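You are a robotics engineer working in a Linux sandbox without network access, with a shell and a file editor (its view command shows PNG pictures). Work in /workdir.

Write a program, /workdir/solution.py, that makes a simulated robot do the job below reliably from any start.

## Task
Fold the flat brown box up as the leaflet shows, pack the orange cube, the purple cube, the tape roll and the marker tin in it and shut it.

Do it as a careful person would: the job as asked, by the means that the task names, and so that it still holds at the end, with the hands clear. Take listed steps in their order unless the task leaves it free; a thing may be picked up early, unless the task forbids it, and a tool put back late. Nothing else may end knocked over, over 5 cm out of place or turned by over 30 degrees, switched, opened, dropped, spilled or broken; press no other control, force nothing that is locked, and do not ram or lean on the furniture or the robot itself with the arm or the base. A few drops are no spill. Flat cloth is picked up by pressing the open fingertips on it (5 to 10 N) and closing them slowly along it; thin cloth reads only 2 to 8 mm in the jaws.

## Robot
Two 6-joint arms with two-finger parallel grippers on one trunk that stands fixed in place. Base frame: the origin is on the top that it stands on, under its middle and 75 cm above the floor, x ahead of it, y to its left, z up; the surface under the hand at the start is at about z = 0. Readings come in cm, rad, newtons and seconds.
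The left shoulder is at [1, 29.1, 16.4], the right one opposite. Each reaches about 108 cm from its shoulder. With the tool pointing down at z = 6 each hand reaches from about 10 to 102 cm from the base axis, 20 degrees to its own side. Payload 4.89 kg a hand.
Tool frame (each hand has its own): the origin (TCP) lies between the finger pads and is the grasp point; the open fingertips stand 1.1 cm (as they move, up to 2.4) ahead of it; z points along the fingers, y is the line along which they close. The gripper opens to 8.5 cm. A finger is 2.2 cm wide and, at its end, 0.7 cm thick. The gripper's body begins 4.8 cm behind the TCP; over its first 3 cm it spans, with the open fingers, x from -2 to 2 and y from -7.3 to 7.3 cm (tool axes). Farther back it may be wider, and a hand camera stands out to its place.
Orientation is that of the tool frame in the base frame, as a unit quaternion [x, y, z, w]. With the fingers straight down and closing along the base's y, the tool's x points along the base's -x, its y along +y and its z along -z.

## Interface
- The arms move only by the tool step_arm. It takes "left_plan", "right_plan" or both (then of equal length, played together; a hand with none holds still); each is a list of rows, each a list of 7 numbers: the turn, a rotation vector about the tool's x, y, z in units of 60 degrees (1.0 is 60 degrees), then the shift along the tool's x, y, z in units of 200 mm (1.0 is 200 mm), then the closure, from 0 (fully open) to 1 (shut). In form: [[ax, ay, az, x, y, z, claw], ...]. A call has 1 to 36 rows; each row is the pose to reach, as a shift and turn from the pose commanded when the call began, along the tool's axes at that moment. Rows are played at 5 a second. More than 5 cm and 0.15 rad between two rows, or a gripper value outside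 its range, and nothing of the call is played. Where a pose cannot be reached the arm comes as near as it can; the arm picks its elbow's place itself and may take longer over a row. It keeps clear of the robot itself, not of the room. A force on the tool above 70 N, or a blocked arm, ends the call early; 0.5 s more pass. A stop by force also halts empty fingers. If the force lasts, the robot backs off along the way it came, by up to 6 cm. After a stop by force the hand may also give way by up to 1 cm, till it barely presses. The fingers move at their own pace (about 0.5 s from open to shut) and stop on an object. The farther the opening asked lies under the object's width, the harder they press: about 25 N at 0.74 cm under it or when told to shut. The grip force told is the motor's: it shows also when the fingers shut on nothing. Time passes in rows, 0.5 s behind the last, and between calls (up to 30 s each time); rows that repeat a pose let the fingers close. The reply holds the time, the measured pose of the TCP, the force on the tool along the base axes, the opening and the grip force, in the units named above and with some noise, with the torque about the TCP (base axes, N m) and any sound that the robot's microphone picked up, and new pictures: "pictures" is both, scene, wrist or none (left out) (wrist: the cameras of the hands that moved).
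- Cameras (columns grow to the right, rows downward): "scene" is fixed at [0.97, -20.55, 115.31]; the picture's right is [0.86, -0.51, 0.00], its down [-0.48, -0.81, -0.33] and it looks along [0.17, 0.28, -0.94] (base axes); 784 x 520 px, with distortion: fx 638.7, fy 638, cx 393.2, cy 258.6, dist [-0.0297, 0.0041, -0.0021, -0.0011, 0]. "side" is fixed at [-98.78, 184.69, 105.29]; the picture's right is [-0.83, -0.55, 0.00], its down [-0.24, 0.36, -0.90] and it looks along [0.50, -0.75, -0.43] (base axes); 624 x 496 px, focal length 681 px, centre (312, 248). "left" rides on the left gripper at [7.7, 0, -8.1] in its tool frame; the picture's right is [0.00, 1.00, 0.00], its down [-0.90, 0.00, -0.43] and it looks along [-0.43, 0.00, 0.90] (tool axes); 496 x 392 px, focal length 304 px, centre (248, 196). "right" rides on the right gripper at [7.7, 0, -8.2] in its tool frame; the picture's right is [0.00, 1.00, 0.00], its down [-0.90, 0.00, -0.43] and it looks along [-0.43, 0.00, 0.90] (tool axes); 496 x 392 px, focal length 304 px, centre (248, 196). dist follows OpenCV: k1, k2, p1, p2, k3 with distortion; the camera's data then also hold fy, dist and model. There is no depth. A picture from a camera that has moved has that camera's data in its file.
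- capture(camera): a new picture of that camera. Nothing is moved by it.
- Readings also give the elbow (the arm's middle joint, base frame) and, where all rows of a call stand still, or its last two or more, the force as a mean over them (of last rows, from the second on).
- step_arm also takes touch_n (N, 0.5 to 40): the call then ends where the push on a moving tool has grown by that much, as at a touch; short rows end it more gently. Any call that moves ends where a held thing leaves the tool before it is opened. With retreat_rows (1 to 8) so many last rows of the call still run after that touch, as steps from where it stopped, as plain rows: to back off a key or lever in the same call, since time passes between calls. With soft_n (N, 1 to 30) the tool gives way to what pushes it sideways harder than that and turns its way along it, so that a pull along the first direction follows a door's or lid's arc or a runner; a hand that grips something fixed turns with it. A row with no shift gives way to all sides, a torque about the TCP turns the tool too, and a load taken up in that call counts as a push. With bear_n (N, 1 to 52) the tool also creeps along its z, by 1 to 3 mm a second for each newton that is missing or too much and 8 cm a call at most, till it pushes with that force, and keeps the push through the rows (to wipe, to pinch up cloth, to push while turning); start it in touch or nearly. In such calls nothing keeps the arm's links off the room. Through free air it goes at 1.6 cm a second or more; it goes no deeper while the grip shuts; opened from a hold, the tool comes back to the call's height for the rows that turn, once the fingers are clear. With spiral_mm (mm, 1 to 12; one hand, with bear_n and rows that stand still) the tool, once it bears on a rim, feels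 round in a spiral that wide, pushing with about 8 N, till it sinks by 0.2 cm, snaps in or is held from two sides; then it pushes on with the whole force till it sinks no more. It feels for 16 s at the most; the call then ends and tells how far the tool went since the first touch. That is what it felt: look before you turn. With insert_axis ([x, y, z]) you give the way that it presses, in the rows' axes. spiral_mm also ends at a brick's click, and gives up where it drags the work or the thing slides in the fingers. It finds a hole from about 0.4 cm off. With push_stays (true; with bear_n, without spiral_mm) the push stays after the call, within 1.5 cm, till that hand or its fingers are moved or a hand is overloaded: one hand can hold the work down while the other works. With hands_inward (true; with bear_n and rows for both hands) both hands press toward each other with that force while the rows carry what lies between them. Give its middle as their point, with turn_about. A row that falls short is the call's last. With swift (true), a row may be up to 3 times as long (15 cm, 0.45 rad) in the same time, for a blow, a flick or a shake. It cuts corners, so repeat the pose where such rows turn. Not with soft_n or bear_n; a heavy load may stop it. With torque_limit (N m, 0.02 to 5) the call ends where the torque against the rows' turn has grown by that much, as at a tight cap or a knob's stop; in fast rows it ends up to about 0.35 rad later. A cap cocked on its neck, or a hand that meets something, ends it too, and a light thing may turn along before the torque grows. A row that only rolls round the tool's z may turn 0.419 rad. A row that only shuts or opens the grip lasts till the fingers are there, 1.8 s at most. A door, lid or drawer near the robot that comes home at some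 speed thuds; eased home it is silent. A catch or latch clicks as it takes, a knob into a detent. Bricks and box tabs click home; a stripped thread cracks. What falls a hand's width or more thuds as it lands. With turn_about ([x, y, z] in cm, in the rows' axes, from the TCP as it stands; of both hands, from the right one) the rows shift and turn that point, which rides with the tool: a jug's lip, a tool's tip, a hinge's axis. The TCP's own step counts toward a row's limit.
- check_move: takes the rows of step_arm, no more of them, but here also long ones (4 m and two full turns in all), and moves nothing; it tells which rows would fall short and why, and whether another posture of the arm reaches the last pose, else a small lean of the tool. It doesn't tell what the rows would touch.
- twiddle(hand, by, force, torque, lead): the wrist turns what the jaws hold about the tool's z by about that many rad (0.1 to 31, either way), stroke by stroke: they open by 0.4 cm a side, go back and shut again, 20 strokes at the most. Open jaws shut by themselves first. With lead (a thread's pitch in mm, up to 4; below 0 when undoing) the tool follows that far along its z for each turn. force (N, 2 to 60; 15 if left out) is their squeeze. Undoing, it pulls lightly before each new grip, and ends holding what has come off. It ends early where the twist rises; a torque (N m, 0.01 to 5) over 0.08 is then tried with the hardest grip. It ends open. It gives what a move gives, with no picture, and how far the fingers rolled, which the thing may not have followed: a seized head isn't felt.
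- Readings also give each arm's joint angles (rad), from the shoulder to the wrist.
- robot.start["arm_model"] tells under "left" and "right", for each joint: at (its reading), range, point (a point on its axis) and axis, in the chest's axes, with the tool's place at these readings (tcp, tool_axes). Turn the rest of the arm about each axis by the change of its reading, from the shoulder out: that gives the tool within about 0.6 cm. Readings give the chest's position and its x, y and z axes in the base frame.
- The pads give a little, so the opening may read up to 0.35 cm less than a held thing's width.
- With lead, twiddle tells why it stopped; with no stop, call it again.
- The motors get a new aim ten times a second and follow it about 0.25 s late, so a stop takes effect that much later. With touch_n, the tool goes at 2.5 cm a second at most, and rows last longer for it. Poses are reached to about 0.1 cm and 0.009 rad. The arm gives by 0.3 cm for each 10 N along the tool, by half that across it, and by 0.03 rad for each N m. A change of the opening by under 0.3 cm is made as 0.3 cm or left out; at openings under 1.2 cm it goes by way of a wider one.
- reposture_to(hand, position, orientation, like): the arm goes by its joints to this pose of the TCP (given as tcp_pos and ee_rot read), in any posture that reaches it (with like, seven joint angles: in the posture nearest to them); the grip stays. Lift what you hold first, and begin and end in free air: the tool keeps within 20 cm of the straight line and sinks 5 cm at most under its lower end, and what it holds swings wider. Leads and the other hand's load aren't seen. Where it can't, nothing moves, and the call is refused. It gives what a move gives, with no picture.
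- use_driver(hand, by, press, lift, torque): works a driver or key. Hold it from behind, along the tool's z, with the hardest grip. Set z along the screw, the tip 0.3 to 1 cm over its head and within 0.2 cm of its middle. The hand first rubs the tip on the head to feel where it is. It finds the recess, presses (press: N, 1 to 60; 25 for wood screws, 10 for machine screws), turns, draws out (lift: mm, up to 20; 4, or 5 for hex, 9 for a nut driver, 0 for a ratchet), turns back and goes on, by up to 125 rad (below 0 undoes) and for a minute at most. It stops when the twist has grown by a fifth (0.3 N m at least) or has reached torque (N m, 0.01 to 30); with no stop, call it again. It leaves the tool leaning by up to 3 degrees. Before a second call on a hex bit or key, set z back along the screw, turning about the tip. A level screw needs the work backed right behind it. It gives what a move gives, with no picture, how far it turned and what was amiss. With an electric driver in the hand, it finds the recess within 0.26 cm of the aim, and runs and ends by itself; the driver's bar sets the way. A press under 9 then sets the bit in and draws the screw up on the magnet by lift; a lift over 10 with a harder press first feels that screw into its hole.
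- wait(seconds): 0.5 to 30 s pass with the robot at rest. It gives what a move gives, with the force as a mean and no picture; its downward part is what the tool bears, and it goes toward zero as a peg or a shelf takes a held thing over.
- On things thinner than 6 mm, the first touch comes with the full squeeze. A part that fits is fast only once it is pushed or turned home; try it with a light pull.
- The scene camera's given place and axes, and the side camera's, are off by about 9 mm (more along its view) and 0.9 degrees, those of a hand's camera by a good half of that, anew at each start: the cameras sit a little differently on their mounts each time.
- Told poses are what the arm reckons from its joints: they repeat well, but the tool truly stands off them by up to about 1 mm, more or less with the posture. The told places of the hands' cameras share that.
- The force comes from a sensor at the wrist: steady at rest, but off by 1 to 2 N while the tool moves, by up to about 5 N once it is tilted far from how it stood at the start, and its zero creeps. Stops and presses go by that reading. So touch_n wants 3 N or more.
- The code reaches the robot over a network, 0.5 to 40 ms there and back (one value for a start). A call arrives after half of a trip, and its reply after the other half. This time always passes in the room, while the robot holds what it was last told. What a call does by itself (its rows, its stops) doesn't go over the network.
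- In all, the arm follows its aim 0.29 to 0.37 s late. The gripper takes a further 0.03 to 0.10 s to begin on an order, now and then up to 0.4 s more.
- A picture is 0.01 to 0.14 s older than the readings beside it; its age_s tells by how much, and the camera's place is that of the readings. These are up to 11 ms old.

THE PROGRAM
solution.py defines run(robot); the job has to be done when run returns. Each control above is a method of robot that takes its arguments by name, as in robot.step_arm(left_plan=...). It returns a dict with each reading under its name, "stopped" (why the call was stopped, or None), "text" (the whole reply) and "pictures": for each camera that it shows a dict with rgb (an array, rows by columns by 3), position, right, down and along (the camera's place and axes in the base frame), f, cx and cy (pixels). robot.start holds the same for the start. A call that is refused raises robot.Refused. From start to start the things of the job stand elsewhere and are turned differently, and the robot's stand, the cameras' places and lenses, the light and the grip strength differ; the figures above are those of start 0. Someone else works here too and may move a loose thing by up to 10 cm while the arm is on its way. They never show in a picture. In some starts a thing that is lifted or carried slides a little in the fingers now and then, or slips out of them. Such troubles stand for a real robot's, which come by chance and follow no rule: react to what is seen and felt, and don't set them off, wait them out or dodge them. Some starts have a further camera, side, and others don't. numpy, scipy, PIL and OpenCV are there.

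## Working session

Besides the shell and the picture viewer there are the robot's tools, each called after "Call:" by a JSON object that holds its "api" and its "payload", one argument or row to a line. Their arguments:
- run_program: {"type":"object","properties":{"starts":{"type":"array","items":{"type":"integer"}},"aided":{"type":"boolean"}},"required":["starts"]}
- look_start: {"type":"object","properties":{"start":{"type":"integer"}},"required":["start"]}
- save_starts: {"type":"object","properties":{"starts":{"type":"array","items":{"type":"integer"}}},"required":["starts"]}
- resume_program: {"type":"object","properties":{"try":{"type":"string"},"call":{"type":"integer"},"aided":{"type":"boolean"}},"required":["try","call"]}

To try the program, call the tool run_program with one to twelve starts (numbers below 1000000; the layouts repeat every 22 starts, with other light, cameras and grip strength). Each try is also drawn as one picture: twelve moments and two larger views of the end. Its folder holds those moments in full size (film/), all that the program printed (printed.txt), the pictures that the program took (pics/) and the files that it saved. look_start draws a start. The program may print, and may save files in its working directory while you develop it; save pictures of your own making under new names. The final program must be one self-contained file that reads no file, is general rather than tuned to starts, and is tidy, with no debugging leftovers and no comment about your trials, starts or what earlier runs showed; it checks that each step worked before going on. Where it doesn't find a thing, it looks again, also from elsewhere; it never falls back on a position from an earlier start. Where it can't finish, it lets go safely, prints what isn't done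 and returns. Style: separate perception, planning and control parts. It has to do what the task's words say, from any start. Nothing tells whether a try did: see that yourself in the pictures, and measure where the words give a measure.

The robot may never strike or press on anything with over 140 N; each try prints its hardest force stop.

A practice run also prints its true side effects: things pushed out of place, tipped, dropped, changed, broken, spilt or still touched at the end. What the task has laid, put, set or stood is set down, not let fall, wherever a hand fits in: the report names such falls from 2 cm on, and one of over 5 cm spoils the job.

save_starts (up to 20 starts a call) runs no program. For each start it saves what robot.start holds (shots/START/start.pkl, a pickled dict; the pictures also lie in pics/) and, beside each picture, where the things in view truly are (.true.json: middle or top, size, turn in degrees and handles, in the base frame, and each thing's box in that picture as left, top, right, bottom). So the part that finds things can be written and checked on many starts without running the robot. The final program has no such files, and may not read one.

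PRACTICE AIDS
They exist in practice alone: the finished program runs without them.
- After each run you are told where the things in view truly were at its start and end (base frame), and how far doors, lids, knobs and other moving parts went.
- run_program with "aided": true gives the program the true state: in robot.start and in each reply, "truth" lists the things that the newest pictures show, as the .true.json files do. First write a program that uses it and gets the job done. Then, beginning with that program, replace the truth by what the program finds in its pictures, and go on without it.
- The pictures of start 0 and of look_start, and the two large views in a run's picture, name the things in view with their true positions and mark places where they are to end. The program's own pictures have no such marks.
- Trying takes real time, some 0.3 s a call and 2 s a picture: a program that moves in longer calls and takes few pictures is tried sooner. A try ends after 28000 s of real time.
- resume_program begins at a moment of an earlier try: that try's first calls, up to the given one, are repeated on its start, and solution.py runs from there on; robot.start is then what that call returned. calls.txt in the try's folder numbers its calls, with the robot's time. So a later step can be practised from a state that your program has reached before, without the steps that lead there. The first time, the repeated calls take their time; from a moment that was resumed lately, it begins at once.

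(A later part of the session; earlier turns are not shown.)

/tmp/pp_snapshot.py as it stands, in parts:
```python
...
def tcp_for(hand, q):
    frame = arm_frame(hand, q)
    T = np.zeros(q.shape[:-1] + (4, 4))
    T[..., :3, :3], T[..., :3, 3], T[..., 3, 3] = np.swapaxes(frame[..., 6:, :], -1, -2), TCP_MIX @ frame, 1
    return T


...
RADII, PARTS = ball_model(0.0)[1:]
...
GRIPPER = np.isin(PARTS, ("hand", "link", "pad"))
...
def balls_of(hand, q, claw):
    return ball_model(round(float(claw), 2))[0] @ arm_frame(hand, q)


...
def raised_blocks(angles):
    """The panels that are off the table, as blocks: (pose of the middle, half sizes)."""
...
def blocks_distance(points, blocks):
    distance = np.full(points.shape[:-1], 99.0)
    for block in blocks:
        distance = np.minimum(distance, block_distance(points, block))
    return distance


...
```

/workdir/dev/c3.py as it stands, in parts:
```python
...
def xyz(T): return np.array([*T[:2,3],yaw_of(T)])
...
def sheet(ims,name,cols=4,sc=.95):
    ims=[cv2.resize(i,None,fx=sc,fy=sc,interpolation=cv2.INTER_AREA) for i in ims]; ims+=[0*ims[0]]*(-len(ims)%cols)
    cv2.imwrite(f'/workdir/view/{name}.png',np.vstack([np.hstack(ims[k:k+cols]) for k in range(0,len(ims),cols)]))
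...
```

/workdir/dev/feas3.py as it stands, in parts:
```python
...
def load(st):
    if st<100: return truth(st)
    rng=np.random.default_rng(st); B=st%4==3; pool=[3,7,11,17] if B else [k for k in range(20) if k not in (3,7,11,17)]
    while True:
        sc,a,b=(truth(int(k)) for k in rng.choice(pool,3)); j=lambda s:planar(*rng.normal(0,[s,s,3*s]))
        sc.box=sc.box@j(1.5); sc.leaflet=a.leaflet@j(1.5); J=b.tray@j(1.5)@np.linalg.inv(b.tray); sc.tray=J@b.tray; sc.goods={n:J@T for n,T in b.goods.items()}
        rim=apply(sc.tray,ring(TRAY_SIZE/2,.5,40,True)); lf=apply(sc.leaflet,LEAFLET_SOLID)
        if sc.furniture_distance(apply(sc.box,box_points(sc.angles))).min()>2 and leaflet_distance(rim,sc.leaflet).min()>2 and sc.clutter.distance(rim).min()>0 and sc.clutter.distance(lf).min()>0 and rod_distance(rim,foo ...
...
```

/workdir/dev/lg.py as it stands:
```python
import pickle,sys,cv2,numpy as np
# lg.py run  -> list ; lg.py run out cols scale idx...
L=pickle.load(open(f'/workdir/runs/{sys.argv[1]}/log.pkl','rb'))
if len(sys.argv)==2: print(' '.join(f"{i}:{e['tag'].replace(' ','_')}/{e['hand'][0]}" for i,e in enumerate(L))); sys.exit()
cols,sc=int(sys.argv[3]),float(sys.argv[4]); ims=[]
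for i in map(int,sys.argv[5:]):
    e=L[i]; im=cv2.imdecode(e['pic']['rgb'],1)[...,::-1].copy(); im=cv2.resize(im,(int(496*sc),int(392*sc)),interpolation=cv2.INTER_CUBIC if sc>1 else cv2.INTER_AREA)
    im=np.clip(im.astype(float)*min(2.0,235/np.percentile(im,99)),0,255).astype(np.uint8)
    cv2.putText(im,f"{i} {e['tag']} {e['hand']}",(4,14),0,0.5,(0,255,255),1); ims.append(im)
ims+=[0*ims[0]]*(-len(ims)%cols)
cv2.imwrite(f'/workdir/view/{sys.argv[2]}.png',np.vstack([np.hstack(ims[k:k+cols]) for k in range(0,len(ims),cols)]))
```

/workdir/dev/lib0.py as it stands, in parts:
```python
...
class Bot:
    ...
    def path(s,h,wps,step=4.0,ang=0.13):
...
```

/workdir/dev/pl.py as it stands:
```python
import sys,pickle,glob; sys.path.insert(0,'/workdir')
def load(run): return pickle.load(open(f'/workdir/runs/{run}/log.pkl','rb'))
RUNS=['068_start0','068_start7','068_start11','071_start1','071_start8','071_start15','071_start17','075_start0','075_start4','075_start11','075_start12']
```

```bash
cd /workdir && cat > /tmp/t.py <<'EOF'
import sys; sys.path.insert(0,'/workdir/dev')
from c3 import *
L=load('081_start9'); e=[e for e in L if e['call']<=341][-1]; box=e['box']; print(xyz(box))
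ql=np.array([1.64,-0.64,2.41,1.77,1.58,0.07]); qr=np.array([1.14,0.56,1.73,2.1,1.19,-2.04])
bl,br=balls_of('left',ql,.7),balls_of('right',qr,1)
print(tcp_for('left',ql)[:3,3],tcp_for('right',qr)[:3,3])
D=np.linalg.norm(bl[:,None]-br,axis=-1)-RADII[:,None]-RADII
for part in ('base','shoulder','upper','elbow','fore'):
    k=PARTS==part; i,j=np.unravel_index(D[k].argmin(),D[k].shape); print(part,'other',PARTS[j],br[j],D[k].min().round(1),end=' | ')
    S=np.linalg.norm(bl[k][:,None]-bl[GRIPPER],axis=-1)-RADII[k][:,None]-RADII[GRIPPER]; print('own hand',S.min().round(1),end=' | ')
    for deg in (120,98,90): print(deg,(blocks_distance(bl[k],[(box@T,h) for T,h in raised_blocks({**e['angles'],'lid':deg}).values()])-RADII[k]).min().round(1),end=' ')
    print()
print(bl[:15])
EOF
python3 /tmp/t.py; sed -n 336,346p runs/081_start9/calls.txt; ls runs/081_start9/film runs/081_start13/film runs/081_start6/film | tr '\n' ' '
```

```text
[ 5.74 19.84 90.21]
[-8.74 19.92 18.53] [ 9.72 19.73  2.63]
base other hand [12.42 24.76  8.63] 9.8 | own hand 13.9 | 120 4.4 98 5.1 90 5.1 
shoulder other hand [12.42 24.76  8.63] 15.7 | own hand 10.9 | 120 3.8 98 4.2 90 4.4 
upper other hand [12.42 24.76  8.63] 25.3 | own hand 12.7 | 120 11.5 98 9.3 90 9.3 
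elbow other wrist [20.49 19.84 26.52] 45.7 | own hand 38.6 | 120 43.8 98 42.7 90 42.6 
fore other wrist [20.49 19.84 26.52] 18.7 | own hand 12.9 | 120 23.5 98 21.0 90 21.4 
[[ 6.   42.    5.4 ]
 [ 6.   42.   11.4 ]
 [ 6.   42.   17.4 ]
 [-0.98 42.48 16.4 ]
 [-5.47 42.8  16.4 ]
 [-9.76 43.09 16.4 ]
 [-7.52 46.53 21.21]
 [-7.33 49.25 24.88]
 [-7.14 51.98 28.55]
 [-6.95 54.7  32.21]
 [-6.76 57.42 35.88]
 [-6.58 60.15 39.55]
 [-6.39 62.87 43.21]
 [-6.2  65.59 46.88]
 [ 5.26 67.49 50.49]]
336 812.8 s capture
337 815.5 s step_arm
338 817.0 s step_arm
339 819.1 s step_arm
340 821.8 s step_arm
341 824.3 s step_arm
342 826.4 s step_arm
343 828.1 s step_arm
344 829.6 s step_arm
345 830.7 s step_arm
346 833.1 s step_arm
runs/081_start13/film: 00_0s.png 01_44s.png 02_97s.png 03_161s.png 04_227s.png 05_319s.png 06_499s.png 07_693s.png 08_922s.png 09_1079s.png 10_1270s.png 11_1461s.png  runs/081_start6/film: 00_0s.png 01_29s.png 02_70s.png 03_106s.png 04_153s.png 05_194s.png 06_289s.png 07_362s.png 08_450s.png 09_560s.png 10_774s.png 11_875s.png  runs/081_start9/film: 00_0s.png 01_29s.png 02_71s.png 03_107s.png 04_155s.png 05_217s.png 06_275s.png 07_391s.png 08_495s.png 09_627s.png 10_863s.png 11_918s.png 
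```

```bash
cd /workdir && python3 dev/lg.py 081_start3 | tr ' ' '\n' | sed -n '68,80p' | tr '\n' ' '; python3 dev/lg.py 081_start0 | tr ' ' '\n' | sed -n '80,88p' | tr '\n' ' '; python3 - <<'EOF'
import sys; sys.path.insert(0,'/workdir/dev')
from c3 import *
ims=[]
for r,i in (('081_start3',68),('081_start3',69),('081_start3',74),('081_start3',75),('081_start0',82),('081_start13',102),('081_start0',85),('081_start13',62)):
    e=load(r)[i]; im=cv2.imdecode(e['pic']['rgb'],1)[...,::-1]; im=np.clip(im*min(2,235/np.percentile(im,99)),0,255).astype('u1').copy(); cv2.putText(im,f"{r} {i} {e['tag']}",(4,14),0,.5,(0,255,255),1); ims.append(im)
sheet(ims,'a',4,.9)
EOF
```

```text
67:inspect/l 68:take/r 69:search/r 70:take/r 71:confirm_box/r 72:put/r 73:take/r 74:search/r 75:search/r 76:search/r 77:search/r 78:search/r 79:search/r 79:take/r 80:confirm_box/r 81:put/r 82:take/r 83:confirm_box/r 84:put/r 85:count_goods/r 86:confirm_box/r 87:inspect/r 
```

View /workdir/view/a.png

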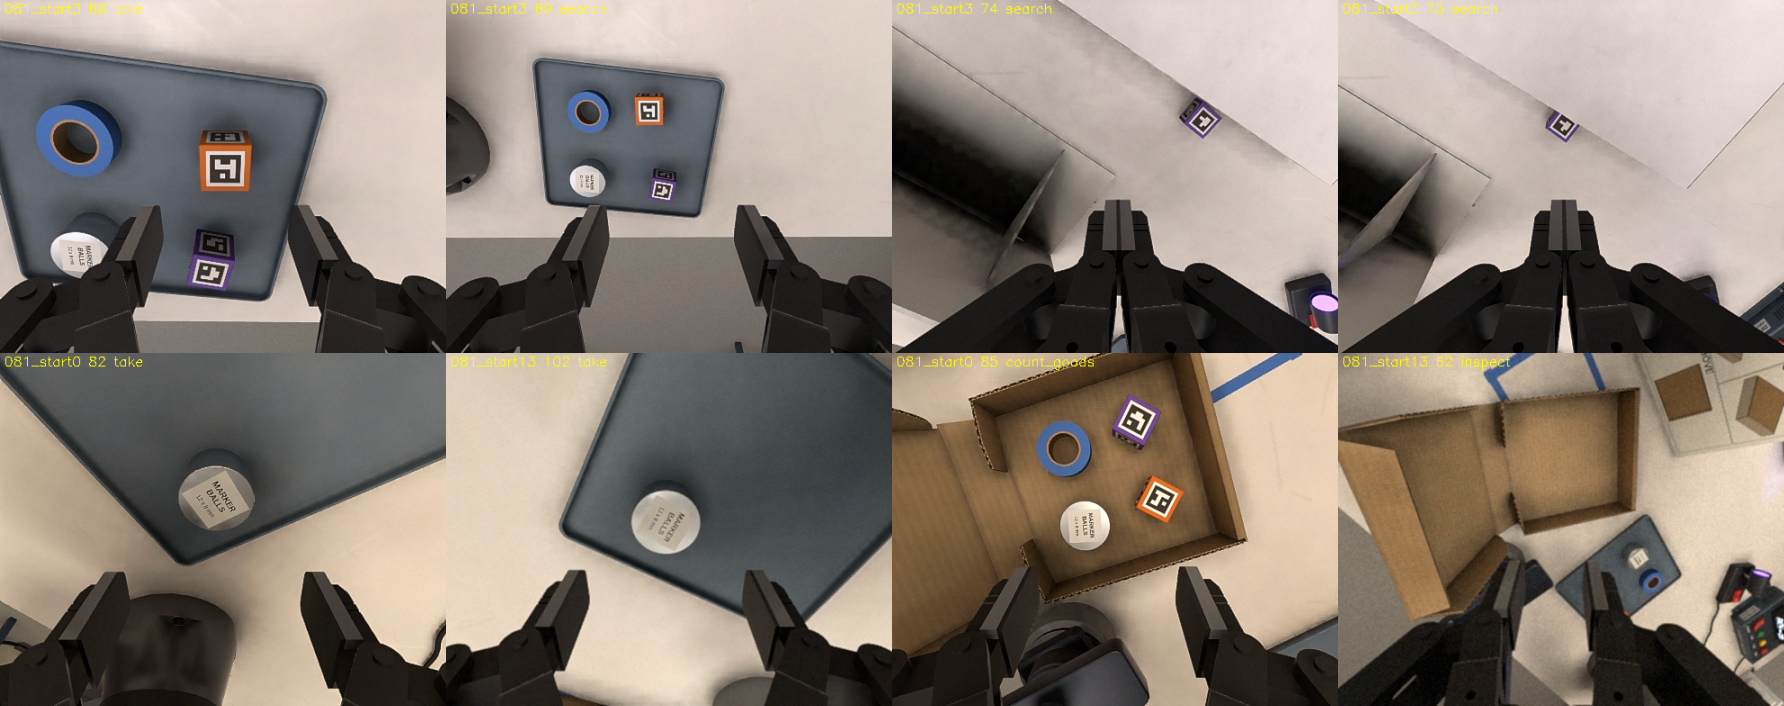

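```bash
cd /workdir; wc -l src/*.py dev/dbg.py; cat dev/mk.sh; cat src/00_head.py src/10_geometry.py
```

```text
    19 src/00_head.py
   356 src/10_geometry.py
   273 src/20_perception.py
    98 src/30_motion.py
   552 src/40_strokes.py
   145 src/50_control.py
   101 src/55_eyes.py
   490 src/60_folder.py
   118 src/70_job.py
    51 dev/dbg.py
  2203 total
#!/bin/bash
cd /workdir; cat src/*.py > dev/pp.py; cat src/*.py dev/dbg.py ${1:+dev/$1.py} > solution.py; python3 -m py_compile solution.py
"""Fold the flat box as its leaflet shows, pack the four goods in it and shut it.

Parts: geometry, models, perception, planning, control, and the job's steps.
Lengths are in cm, forces in N, joint angles in rad and all other angles in degrees.
"""
import re
from collections import namedtuple
from contextlib import suppress
from dataclasses import dataclass, field, replace
from functools import lru_cache
from itertools import product

import cv2
import numpy as np
from scipy import ndimage, optimize, sparse
from scipy.sparse.csgraph import dijkstra
from scipy.spatial.transform import Rotation


# ======================================================================================
# Geometry
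# ======================================================================================
X, Y, Z = np.eye(3)
HANDS = ("left", "right")


class Failed(Exception):
    """A step of the job did not work."""


class FellShort(Failed):
    """The robot did not take a hand all the way to a pose."""


def other(hand):
    return HANDS[hand == "left"]


def unit(v):
    v = np.asarray(v, float)
    return v / np.linalg.norm(v, axis=-1, keepdims=True)


def wrap(deg, period=360.0):
    return (deg + period / 2) % period - period / 2


def heading(deg):
    return np.array([np.cos(np.radians(deg)), np.sin(np.radians(deg)), 0.0])


def turn(axis, deg):
    """Rotation matrix about a unit axis."""
    k = np.array([[0, -axis[2], axis[1]], [axis[2], 0, -axis[0]], [-axis[1], axis[0], 0]], float)
    a = np.radians(deg)
    return np.eye(3) + np.sin(a) * k + (1 - np.cos(a)) * k @ k


def pose(p=(0, 0, 0), R=np.eye(3)):
    T = np.eye(4)
    T[:3, :3], T[:3, 3] = R, p
    return T


def planar(x, y, yaw):
    return pose((x, y, 0), turn(Z, yaw))


def yaw_of(T):
    return np.degrees(np.arctan2(T[1, 0], T[0, 0]))


def hinge(point, axis, deg):
    R = turn(axis, deg)
    return pose(point - R @ point, R)


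def apply(T, points):
    return np.asarray(points, float) @ T[:3, :3].T + T[:3, 3]


def apply_all(Ts, points):
    """The points under each of several transforms."""
    return points @ np.swapaxes(Ts[..., :3, :3], -1, -2) + Ts[..., None, :3, 3]


def shifted(T, by):
    T = np.array(T)
    T[..., :3, 3] += by
    return T


def blend(A, B, share):
    """The pose that lies this share of the way from A to B."""
    spin = Rotation.from_matrix(A[:3, :3].T @ B[:3, :3]).as_rotvec()
    return pose(A[:3, 3] + share * (B - A)[:3, 3], A[:3, :3] @ Rotation.from_rotvec(share * spin).as_matrix())


def gap(A, B):
    """Distance (cm) and angle (rad) between two poses."""
    cos = (np.trace(A[:3, :3].T @ B[:3, :3]) - 1) / 2
    return np.linalg.norm((A - B)[:3, 3]), np.arccos(np.clip(cos, -1, 1))


def upright(facing, lean=0.0, toward=0.0):
    """Fingers down, the hand camera on the side `facing`, the wrist leaning to the side `toward`."""
    return turn(heading(toward + 90), lean) @ turn(Z, facing) @ np.diag([1.0, -1.0, -1.0])


# ======================================================================================
# Models: the arms
# ======================================================================================
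MIRROR = {"left": -1.0, "right": 1.0}
SHOULDER = {"left": np.array([6.0, 42.0, 16.4]), "right": np.array([6.0, -42.0, 16.4])}
UPPER_ARM, FOREARM, WRIST_LINK, TOOL_LENGTH = 42.5, 39.2, 10.0, 24.2
SHOULDER_OUT, ELBOW_IN, WRIST_OUT = 13.8, 13.1, 12.7
JOINT_LOW = np.array([-2.9, -1.6, 0.3, -1.1, 0.35, -3.03])
JOINT_HIGH = np.array([2.9, 1.9, 2.76, 4.7, 2.8, 3.03])
FULL_OPENING = 8.5


def opening(claw):
    return FULL_OPENING * (1 - claw)


def claw_for(width):
    return float(np.clip(1 - width / FULL_OPENING, 0, 1))


def tip_ahead(claw):
    """How far the fingertips stand ahead of the TCP."""
    return np.interp(claw, [0, 0.25, 0.5, 0.75, 1], [1.1, 1.7, 2.12, 2.33, 2.36])


def at_tip(point, R, claw=1.0, finger=0):
    """The TCP pose that puts the end of one finger (+1, -1), or the middle of both (0), at a point."""
    offset = [0, finger * (opening(claw) / 2 + 0.35), tip_ahead(claw)]
    return pose(np.asarray(point, float) - R @ offset, R)


def joints_for(hand, poses):
    """Joint angles for TCP poses (elbow up, wrist not flipped); NaN where there are none."""
    s, side_step = MIRROR[hand], SHOULDER_OUT - ELBOW_IN + WRIST_OUT
    x, t = poses[..., :3, 0], poses[..., :3, 2]
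    r = poses[..., :3, 3] - TOOL_LENGTH * t - SHOULDER[hand]
    dot = lambda a, b: (a * b).sum(-1)
    with np.errstate(invalid="ignore"):
        phi = np.arctan2(r[..., 1], r[..., 0]) - s * np.arcsin(side_step / np.hypot(r[..., 0], r[..., 1]))
        phi = (phi + np.pi) % (2 * np.pi) - np.pi
        u = np.stack([np.cos(phi), np.sin(phi), 0 * phi], -1)
        psi = np.arctan2(-dot(t, u), -t[..., 2])
        d = u * np.cos(psi)[..., None] - Z * np.sin(psi)[..., None]
        out, up = dot(r, u) - WRIST_LINK * np.cos(psi), r[..., 2] + WRIST_LINK * np.sin(psi)
        elbow = np.arccos((out ** 2 + up ** 2 - UPPER_ARM ** 2 - FOREARM ** 2) / (2 * UPPER_ARM * FOREARM))
        lift = np.arctan2(out, up) - np.arctan2(FOREARM * np.sin(elbow), UPPER_ARM + FOREARM * np.cos(elbow))
        bend = np.arccos(s * (t[..., 1] * u[..., 0] - t[..., 0] * u[..., 1]))
        roll = s * np.arctan2(dot(np.cross(-d, x), t), dot(-d, x))
    return np.stack([s * phi, lift, elbow, lift + elbow - psi, bend, roll], -1)


def arm_frame(hand, q):
    """The vectors that the arm's links run along: shoulder point, up, the joints' common axis, upper
    arm, forearm, wrist link, and the tool's x, y and z."""
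    s = MIRROR[hand]
    sin, cos = (lambda a: np.sin(a)[..., None]), (lambda a: np.cos(a)[..., None])
    phi, fore, psi = s * q[..., 0], q[..., 1] + q[..., 2], q[..., 1] + q[..., 2] - q[..., 3]
    u, a = X * cos(phi) + Y * sin(phi), s * (Y * cos(phi) - X * sin(phi))
    d = u * cos(psi) - Z * sin(psi)
    t = a * cos(q[..., 4]) - (u * sin(psi) + Z * cos(psi)) * sin(q[..., 4])
    x = -d * cos(q[..., 5]) - s * np.cross(t, d) * sin(q[..., 5])
    return np.stack([SHOULDER[hand] + 0 * u, Z + 0 * u, a, u * sin(q[..., 1]) + Z * cos(q[..., 1]),
                     u * sin(fore) + Z * cos(fore), d, x, np.cross(t, x), t], -2)


TCP_MIX = np.array([1, 0, SHOULDER_OUT - ELBOW_IN + WRIST_OUT, UPPER_ARM, FOREARM, WRIST_LINK, 0, 0, TOOL_LENGTH])


def tcp_for(hand, q):
    frame = arm_frame(hand, q)
    T = np.zeros(q.shape[:-1] + (4, 4))
    T[..., :3, :3], T[..., :3, 3], T[..., 3, 3] = np.swapaxes(frame[..., 6:, :], -1, -2), TCP_MIX @ frame, 1
    return T


@lru_cache(None)
def ball_model(claw):
    """The arm as balls: their middles as mixes of arm_frame's vectors, their radii and their parts."""
    inner, wrist = SHOULDER_OUT - ELBOW_IN, TCP_MIX[2]
    balls = [("base", 7.0, 1, z, 0, 0, 0, 0, 0, 0, 0) for z in (-11, -5, 1)]
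    balls += [("shoulder", 6.0, 1, 0, a, 0, 0, 0, 0, 0, 0) for a in (7, 11.5, 15.8)]
    balls += [("upper", 5.0, 1, 0, SHOULDER_OUT, h, 0, 0, 0, 0, 0) for h in np.linspace(6, 38, 8)]
    balls += [("elbow", 5.7, 1, 0, a, UPPER_ARM, 0, 0, 0, 0, 0) for a in (2.5, 8.5, 14.5)]
    balls += [("fore", 4.0, 1, 0, inner, UPPER_ARM, h, 0, 0, 0, 0) for h in np.linspace(5, 35, 8)]
    balls += [("wrist", 4.1, 1, 0, inner + a, UPPER_ARM, FOREARM, 0, 0, 0, 0) for a in (-2, 2, 6, 10)]
    balls += [("wrist", 4.1, 1, 0, wrist, UPPER_ARM, FOREARM, d, 0, 0, 0) for d in (-1, 3, 7, 11)]
    balls += [("wrist", 4.1, 1, 0, wrist, UPPER_ARM, FOREARM, WRIST_LINK, 0, 0, t) for t in (-2, 4)]
    half, tip, knuckle = opening(claw) / 2, tip_ahead(claw), 6.0 - claw
    hand = [("hand", 3.9, 0, 0, z) for z in (-16.5, -13.3, -10.3)]
    hand += [("hand", 1.9, 8.2, 0, -9.2), ("hand", 1.0, 5.5, 0, -10.5), ("hand", 1.9, -3.7, 0, -9.2),
             ("hand", 2.0, 0, 0, -6.6)]
    for s in (1, -1):
        hand += [("hand", 1.8, 0, s * knuckle, -6.6), ("hand", 2.0, 0, s * 2.8, -6.6),
                 ("hand", 1.6, 0, s * (half + 1.8 + knuckle) / 2, (tip - 11.8) / 2),
                 ("link", 1.6, 0, s * (half + 1.6), tip - 5.2),
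                 ("pad", 1.1, 0, s * (half + 0.5), tip - 2.9), ("pad", 1.0, 0, s * (half + 0.4), tip - 1.0)]
    balls += [(part, r, *TCP_MIX[:6], x, y, TOOL_LENGTH + z) for part, r, x, y, z in hand]
    return np.array([b[2:] for b in balls], float), np.array([b[1] for b in balls]), np.array([b[0] for b in balls])


RADII, PARTS = ball_model(0.0)[1:]
HEAVY = np.isin(PARTS, ("base", "shoulder", "upper"))
GRIPPER = np.isin(PARTS, ("hand", "link", "pad"))
GUARD = RADII + 2.0 * HEAVY + 0.5 * np.isin(PARTS, ("upper", "wrist"))  # the robot keeps this far from its own heavy links


def balls_of(hand, q, claw):
    return ball_model(round(float(claw), 2))[0] @ arm_frame(hand, q)


def gripper_balls(poses, claw):
    return apply_all(poses, ball_model(round(float(claw), 2))[0][GRIPPER, 6:] - TOOL_LENGTH * Z)


def ball_gaps(A, ra, B, rb):
    """The least gap between two sets of balls; leading axes broadcast."""
    A, B = A.astype(np.float32), B.astype(np.float32)
    gaps = A @ np.swapaxes(-2 * B, -1, -2)
    gaps += (A * A).sum(-1)[..., :, None]
    gaps += (B * B).sum(-1)[..., None, :] + 0.01
    np.sqrt(gaps, out=gaps)
    gaps -= (ra[:, None] + rb).astype(np.float32)
    return gaps.min((-1, -2))


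POST = [((-0.5, 0, 0), (-0.5, 0, 1), 5.4), ((-9, 0, 9), (2.5, 0, 9), 3.0), ((0, 0, 10), (-24, 0, 100), 2.6)]
FEET = {hand: SHOULDER[hand] + np.outer([-11, -5, 1], Z) for hand in HANDS}
TABLE_REAR = -5.0  # the table reaches at least as far back as the post's foot


def footprints(foot_radius):
    """The post's foot, its bracket and the arms' feet, as rods."""
    return [POST[0], ((-9, 0, 0.5), (2.5, 0, 0.5), 3.0)] + [(foot[0] - 9 * Z, foot[2], foot_radius) for foot in FEET.values()]


def rod_distance(points, rods):
    """Distance to the nearest of some round rods (two ends and a radius each)."""
    distances = []
    for a, b, radius in rods:
        offset, axis = points - np.array(a), np.subtract(b, a)
        offset = offset - np.clip(offset @ axis / (axis @ axis), 0, 1)[..., None] * axis
        distances.append(np.sqrt(np.einsum("...i,...i", offset, offset)) - radius)
    return np.min(distances, axis=0)


# ======================================================================================
# Models: the box, in its own frame (x to its right, y toward the lid, z up from the table)
# ======================================================================================
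CARD = 0.3


def mirrored(half):
    return list(half) + [(-x, y) for x, y in reversed(half)]


def box_panels():
    """Each panel's parent, a point on its crease, the crease's axis and its outline when flat."""
    panels = {
        "floor": (None, (0, 0), X, mirrored([(9.4, -9.9), (9.4, 9.9)])),
        "front": ("floor", (0, -9.9), -X, mirrored([(9.4, -14.9), (9.4, -9.9)])),
        "rim": ("front", (0, -14.9), -X, mirrored([(9.05, -15.55), (9.05, -14.9)])),
        "inner": ("rim", (0, -15.55), -X, mirrored([(8.8, -20.35), (9.05, -15.55)])),
        "back": ("floor", (0, 9.9), X, mirrored([(9.25, 9.9), (9.25, 15.0)])),
        "lid": ("back", (0, 15.0), X, mirrored([(8.85, 15.0), (8.85, 33.7)])),
        "flap": ("lid", (0, 33.7), X, mirrored([(8.4, 33.7), (7.35, 37.75)])),
    }
    for s, name in ((1, "right"), (-1, "left")):
        flip = lambda points, sy=1: [(s * x, sy * y) for x, y in points]
        ear = [(9.65, 9.55), (14.25, 9.55), (14.25, 13.6), (13.3, 15.4), (9.65, 15.4)]
        wing = [(8.85, 15.3), (10.05, 15.8), (11.05, 16.8), (12.05, 18.3), (12.9, 20.0), (12.9, 31.1), (8.85, 32.8)]
        panels[name + " side"] = ("floor", (9.4 * s, 0), -s * Y, flip([(9.4, -9.7), (14.4, -9.7), (14.4, 9.7), (9.4, 9.7)]))
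        panels[name + " front ear"] = (name + " side", (0, -9.55), -X, flip(ear, -1))
        panels[name + " back ear"] = (name + " side", (0, 9.55), X, flip(ear))
        panels[name + " wing"] = ("lid", (8.85 * s, 0), -s * Y, flip(wing))
    return {name: Panel(parent, np.array([*point, CARD / 2]), axis, np.array(outline))
            for name, (parent, point, axis, outline) in panels.items()}


Panel = namedtuple("Panel", "parent point axis outline")
PANELS = box_panels()
SIDES, EARS, WINGS = ([name for name in PANELS if name.endswith(kind)] for kind in ("side", "ear", "wing"))


def panel_frame(name, angles):
    """The transform from the flat blank to where this panel is with the creases at these angles."""
    panel = PANELS[name]
    if panel.parent is None:
        return np.eye(4)
    return panel_frame(panel.parent, angles) @ hinge(panel.point, panel.axis, angles.get(name, 0.0))


def raised_blocks(angles):
    """The panels that are off the table, as blocks: (pose of the middle, half sizes)."""
    blocks = {}
    for name, panel in PANELS.items():
        low, high, frame = panel.outline.min(0), panel.outline.max(0), panel_frame(name, angles)
        if not np.allclose(frame, np.eye(4), atol=0.1):
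            blocks[name] = frame @ pose([*(low + high) / 2, CARD / 2]), np.array([*(high - low) / 2, CARD / 2])
    return blocks


def edge_points(outline, spacing, z):
    """Points along a closed outline."""
    corners = np.column_stack([outline, np.full(len(outline), z)])
    return np.concatenate([np.linspace(a, b, int(np.linalg.norm(b - a) / spacing) + 1, endpoint=False)
                           for a, b in zip(corners, np.roll(corners, -1, 0))])


def box_points(angles):
    return np.concatenate([apply(panel_frame(name, angles), edge_points(panel.outline, 1.2, CARD / 2))
                           for name, panel in PANELS.items()])


def block_distance(points, block):
    T, half = block
    over = np.abs((points - T[..., None, :3, 3]) @ T[..., :3, :3]) - half
    outside = np.maximum(over, 0)
    return np.sqrt(np.einsum("...i,...i", outside, outside)) + np.minimum(over.max(-1), 0)


def blocks_distance(points, blocks):
    distance = np.full(points.shape[:-1], 99.0)
    for block in blocks:
        distance = np.minimum(distance, block_distance(points, block))
    return distance


# The leaflet's stand, in its own frame: x from the middle of its foot away from the reader.
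LEAFLET_WIDTH, LEAFLET_DEPTH, LEAFLET_HEIGHT = 42.0, 19.3, 26.5
LEAFLET_UP, LEAFLET_FACE = turn(Y, 30) @ Z, turn(Y, 30) @ -X
LEAFLET_SOLID = np.concatenate([edge_points(np.array([(x0, -22.5), (x0, 22.5), (x1, 22.5), (x1, -22.5)]), 4.0, z)
                                for z, x0, x1 in ((0, -1.0, 20.3), (27.5, 14.5, 20.3))])
TRAY_SIZE, TRAY_RIM = np.array([21.0, 24.0]), 1.3
GOODS_LEVEL = 0.35  # the height of the tray's floor and of the box's

# A good's frame has its origin under its middle. `period` is the turn after which it looks the same.
Good = namedtuple("Good", "width height radius period")
GOODS = {"orange cube": Good(3.4, 3.4, 2.3, 90), "purple cube": Good(3.4, 3.4, 2.3, 90),
         "tape roll": Good(5.0, 1.9, 2.6, 30), "marker tin": Good(4.9, 2.9, 2.5, 30)}


def leaflet_distance(points, leaflet):
    local = (points - leaflet[:3, 3]) @ leaflet[:3, :3]
    section = np.maximum.reduce([local @ LEAFLET_FACE, -local[..., 0], local[..., 0] - LEAFLET_DEPTH,
                                 local[..., 2] - LEAFLET_HEIGHT])
    beside = np.abs(local[..., 1]) - LEAFLET_WIDTH / 2
    return np.hypot(np.maximum(section, 0), np.maximum(beside, 0)) + np.minimum(np.maximum(section, beside), 0)




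def tray_distance(points, tray):
    """Distance to the tray's rim."""
    local = np.abs((points - tray[:3, 3]) @ tray[:3, :3])
    aside = np.abs((local[..., :2] - TRAY_SIZE / 2 + 0.3).max(-1)) - 0.3
    return np.hypot(np.maximum(aside, 0), np.maximum(local[..., 2] - TRAY_RIM, 0))


def goods_distance(points, goods):
    """Distance to the nearest of some goods, given as their poses by name."""
    distance = np.full(points.shape[:-1], 99.0)
    for name, T in goods.items():
        offset = points - T[:3, 3]
        aside, above = np.hypot(offset[..., 0], offset[..., 1]) - GOODS[name].radius, offset[..., 2] - GOODS[name].height
        distance = np.minimum(distance, np.where(above > 0, np.hypot(np.maximum(aside, 0), above), aside))
    return distance
```

```bash
cd /workdir; cat src/30_motion.py
```

```text
# ======================================================================================
# Planning: free space
# ======================================================================================
@dataclass
class Scene:
    """What is known of the things on the table."""
    box: np.ndarray = None
    angles: dict = field(default_factory=lambda: dict.fromkeys(PANELS, 0.0))
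    leaflet: np.ndarray = None
    tray: np.ndarray = None
    clutter: Clutter = Clutter(GROUND[..., 0] > 32, 27.0)  # until the table has been seen
    goods: dict = field(default_factory=dict)  # poses of those outside the box
    packed: dict = field(default_factory=dict)  # poses of those inside, in the box's frame

    def forget(self, name):
        self.goods.pop(name, None)
        self.packed.pop(name, None)

    def furniture_distance(self, points):
        """Distance to all things but the box."""
        distance = np.minimum(self.clutter.distance(points), goods_distance(points, self.goods))
        if self.tray is not None:
            distance = np.minimum(distance, tray_distance(points, self.tray))
        return distance if self.leaflet is None else np.minimum(distance, leaflet_distance(points, self.leaflet))

    def box_distance(self, points):
        """Distance to the raised panels of the box."""
        blocks = raised_blocks(self.angles).values() if self.box is not None else ()
        return blocks_distance(points, [(self.box @ T, half) for T, half in blocks])


def own_clearance(hand, q, balls):
    """How far an arm is from its joints' ends (1 cm for 0.015 rad), from itself, the other's foot and the post."""
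    far, fore = GRIPPER | (PARTS == "wrist"), PARTS == "fore"
    room = np.minimum.reduce([
        np.minimum(q - JOINT_LOW, JOINT_HIGH - q).min(-1) / 0.015,
        ball_gaps(balls[..., far, :], RADII[far], balls[..., HEAVY, :], GUARD[HEAVY] + 0.8),
        ball_gaps(balls[..., GRIPPER, :], RADII[GRIPPER], balls[..., fore, :], RADII[fore] + 0.5),
        ball_gaps(balls[..., 6:, :], GUARD[6:], FEET[other(hand)], GUARD[:3]),
        (rod_distance(balls[..., 6:, :], POST) - RADII[6:]).min(-1) - 0.5])
    return np.nan_to_num(room, nan=-99.0)


def clearance(scene, hand, q, claw, neighbour=None):
    """The least room around an arm at joint angles q. `neighbour` holds the other arm's balls."""
    balls = balls_of(hand, q, claw)
    moving = balls[..., 3:, :]
    solid = np.minimum.reduce([scene.box_distance(moving), scene.furniture_distance(moving), moving[..., 2] - CARD])
    room = np.minimum(own_clearance(hand, q, balls), (solid - RADII[3:]).min(-1))
    if neighbour is not None:
        room = np.minimum(room, ball_gaps(balls, GUARD, neighbour, GUARD))
    return np.nan_to_num(room, nan=-99.0)


def joint_line(a, b, step=0.04):
    return np.linspace(a, b, int(np.abs(b - a).max() / step) + 2)


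def find_route(room_at, start, goal, tries=400):
    """Joint-space corners of a free way from start to goal (two trees that grow toward each other).
    The way keeps 2.5 cm of room, less only near ends that have less. Returns None if there is none."""
    rng = np.random.default_rng(0)
    ends = np.array([start, goal])
    end_room = np.minimum(room_at(ends) - 0.25, 2.5)

    def free_part(a, b):
        line = joint_line(a, b)
        from_ends = np.linalg.norm(line[:, None] - ends, axis=-1)
        needed = np.minimum((end_room + 2.5 * from_ends).min(1), 2.5)
        blocked = np.flatnonzero(room_at(line) < needed)
        return (line, True) if len(blocked) == 0 else (line[:blocked[0]], False)

    if free_part(start, goal)[1]:
        return [start, goal]
    trees = [[[start]], [[goal]]]
    for k in range(tries):
        target = start + rng.uniform() * (goal - start) + rng.normal(0, 0.25 + 0.5 * k / tries, 6) * [1, 1, 1, 1, 0.6, 2]
        joined = []
        for tree in trees:
            branch = min(tree, key=lambda way: np.linalg.norm(way[-1] - target))
            line, whole = free_part(branch[-1], target)
            if len(line) > 2:
                tree.append(branch + [line[-1] if whole else line[-2]])
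                target = tree[-1][-1]
            joined.append(tree[-1] if len(line) > 2 and (whole or not joined) else None)
        if all(way is not None for way in joined):
            way = joined[0] + joined[1][-2::-1]
            way = way if way[0] is start else way[::-1]
            for _ in range(30):
                dense = np.concatenate([joint_line(a, b, 0.15)[:-1] for a, b in zip(way, way[1:])] + [[goal]])
                i, j = np.sort(rng.integers(len(dense), size=2))
                if j > i + 1 and free_part(dense[i], dense[j])[1]:
                    way = [*dense[:i + 1], *dense[j:]]
            return way
        trees.reverse()
    return None
```

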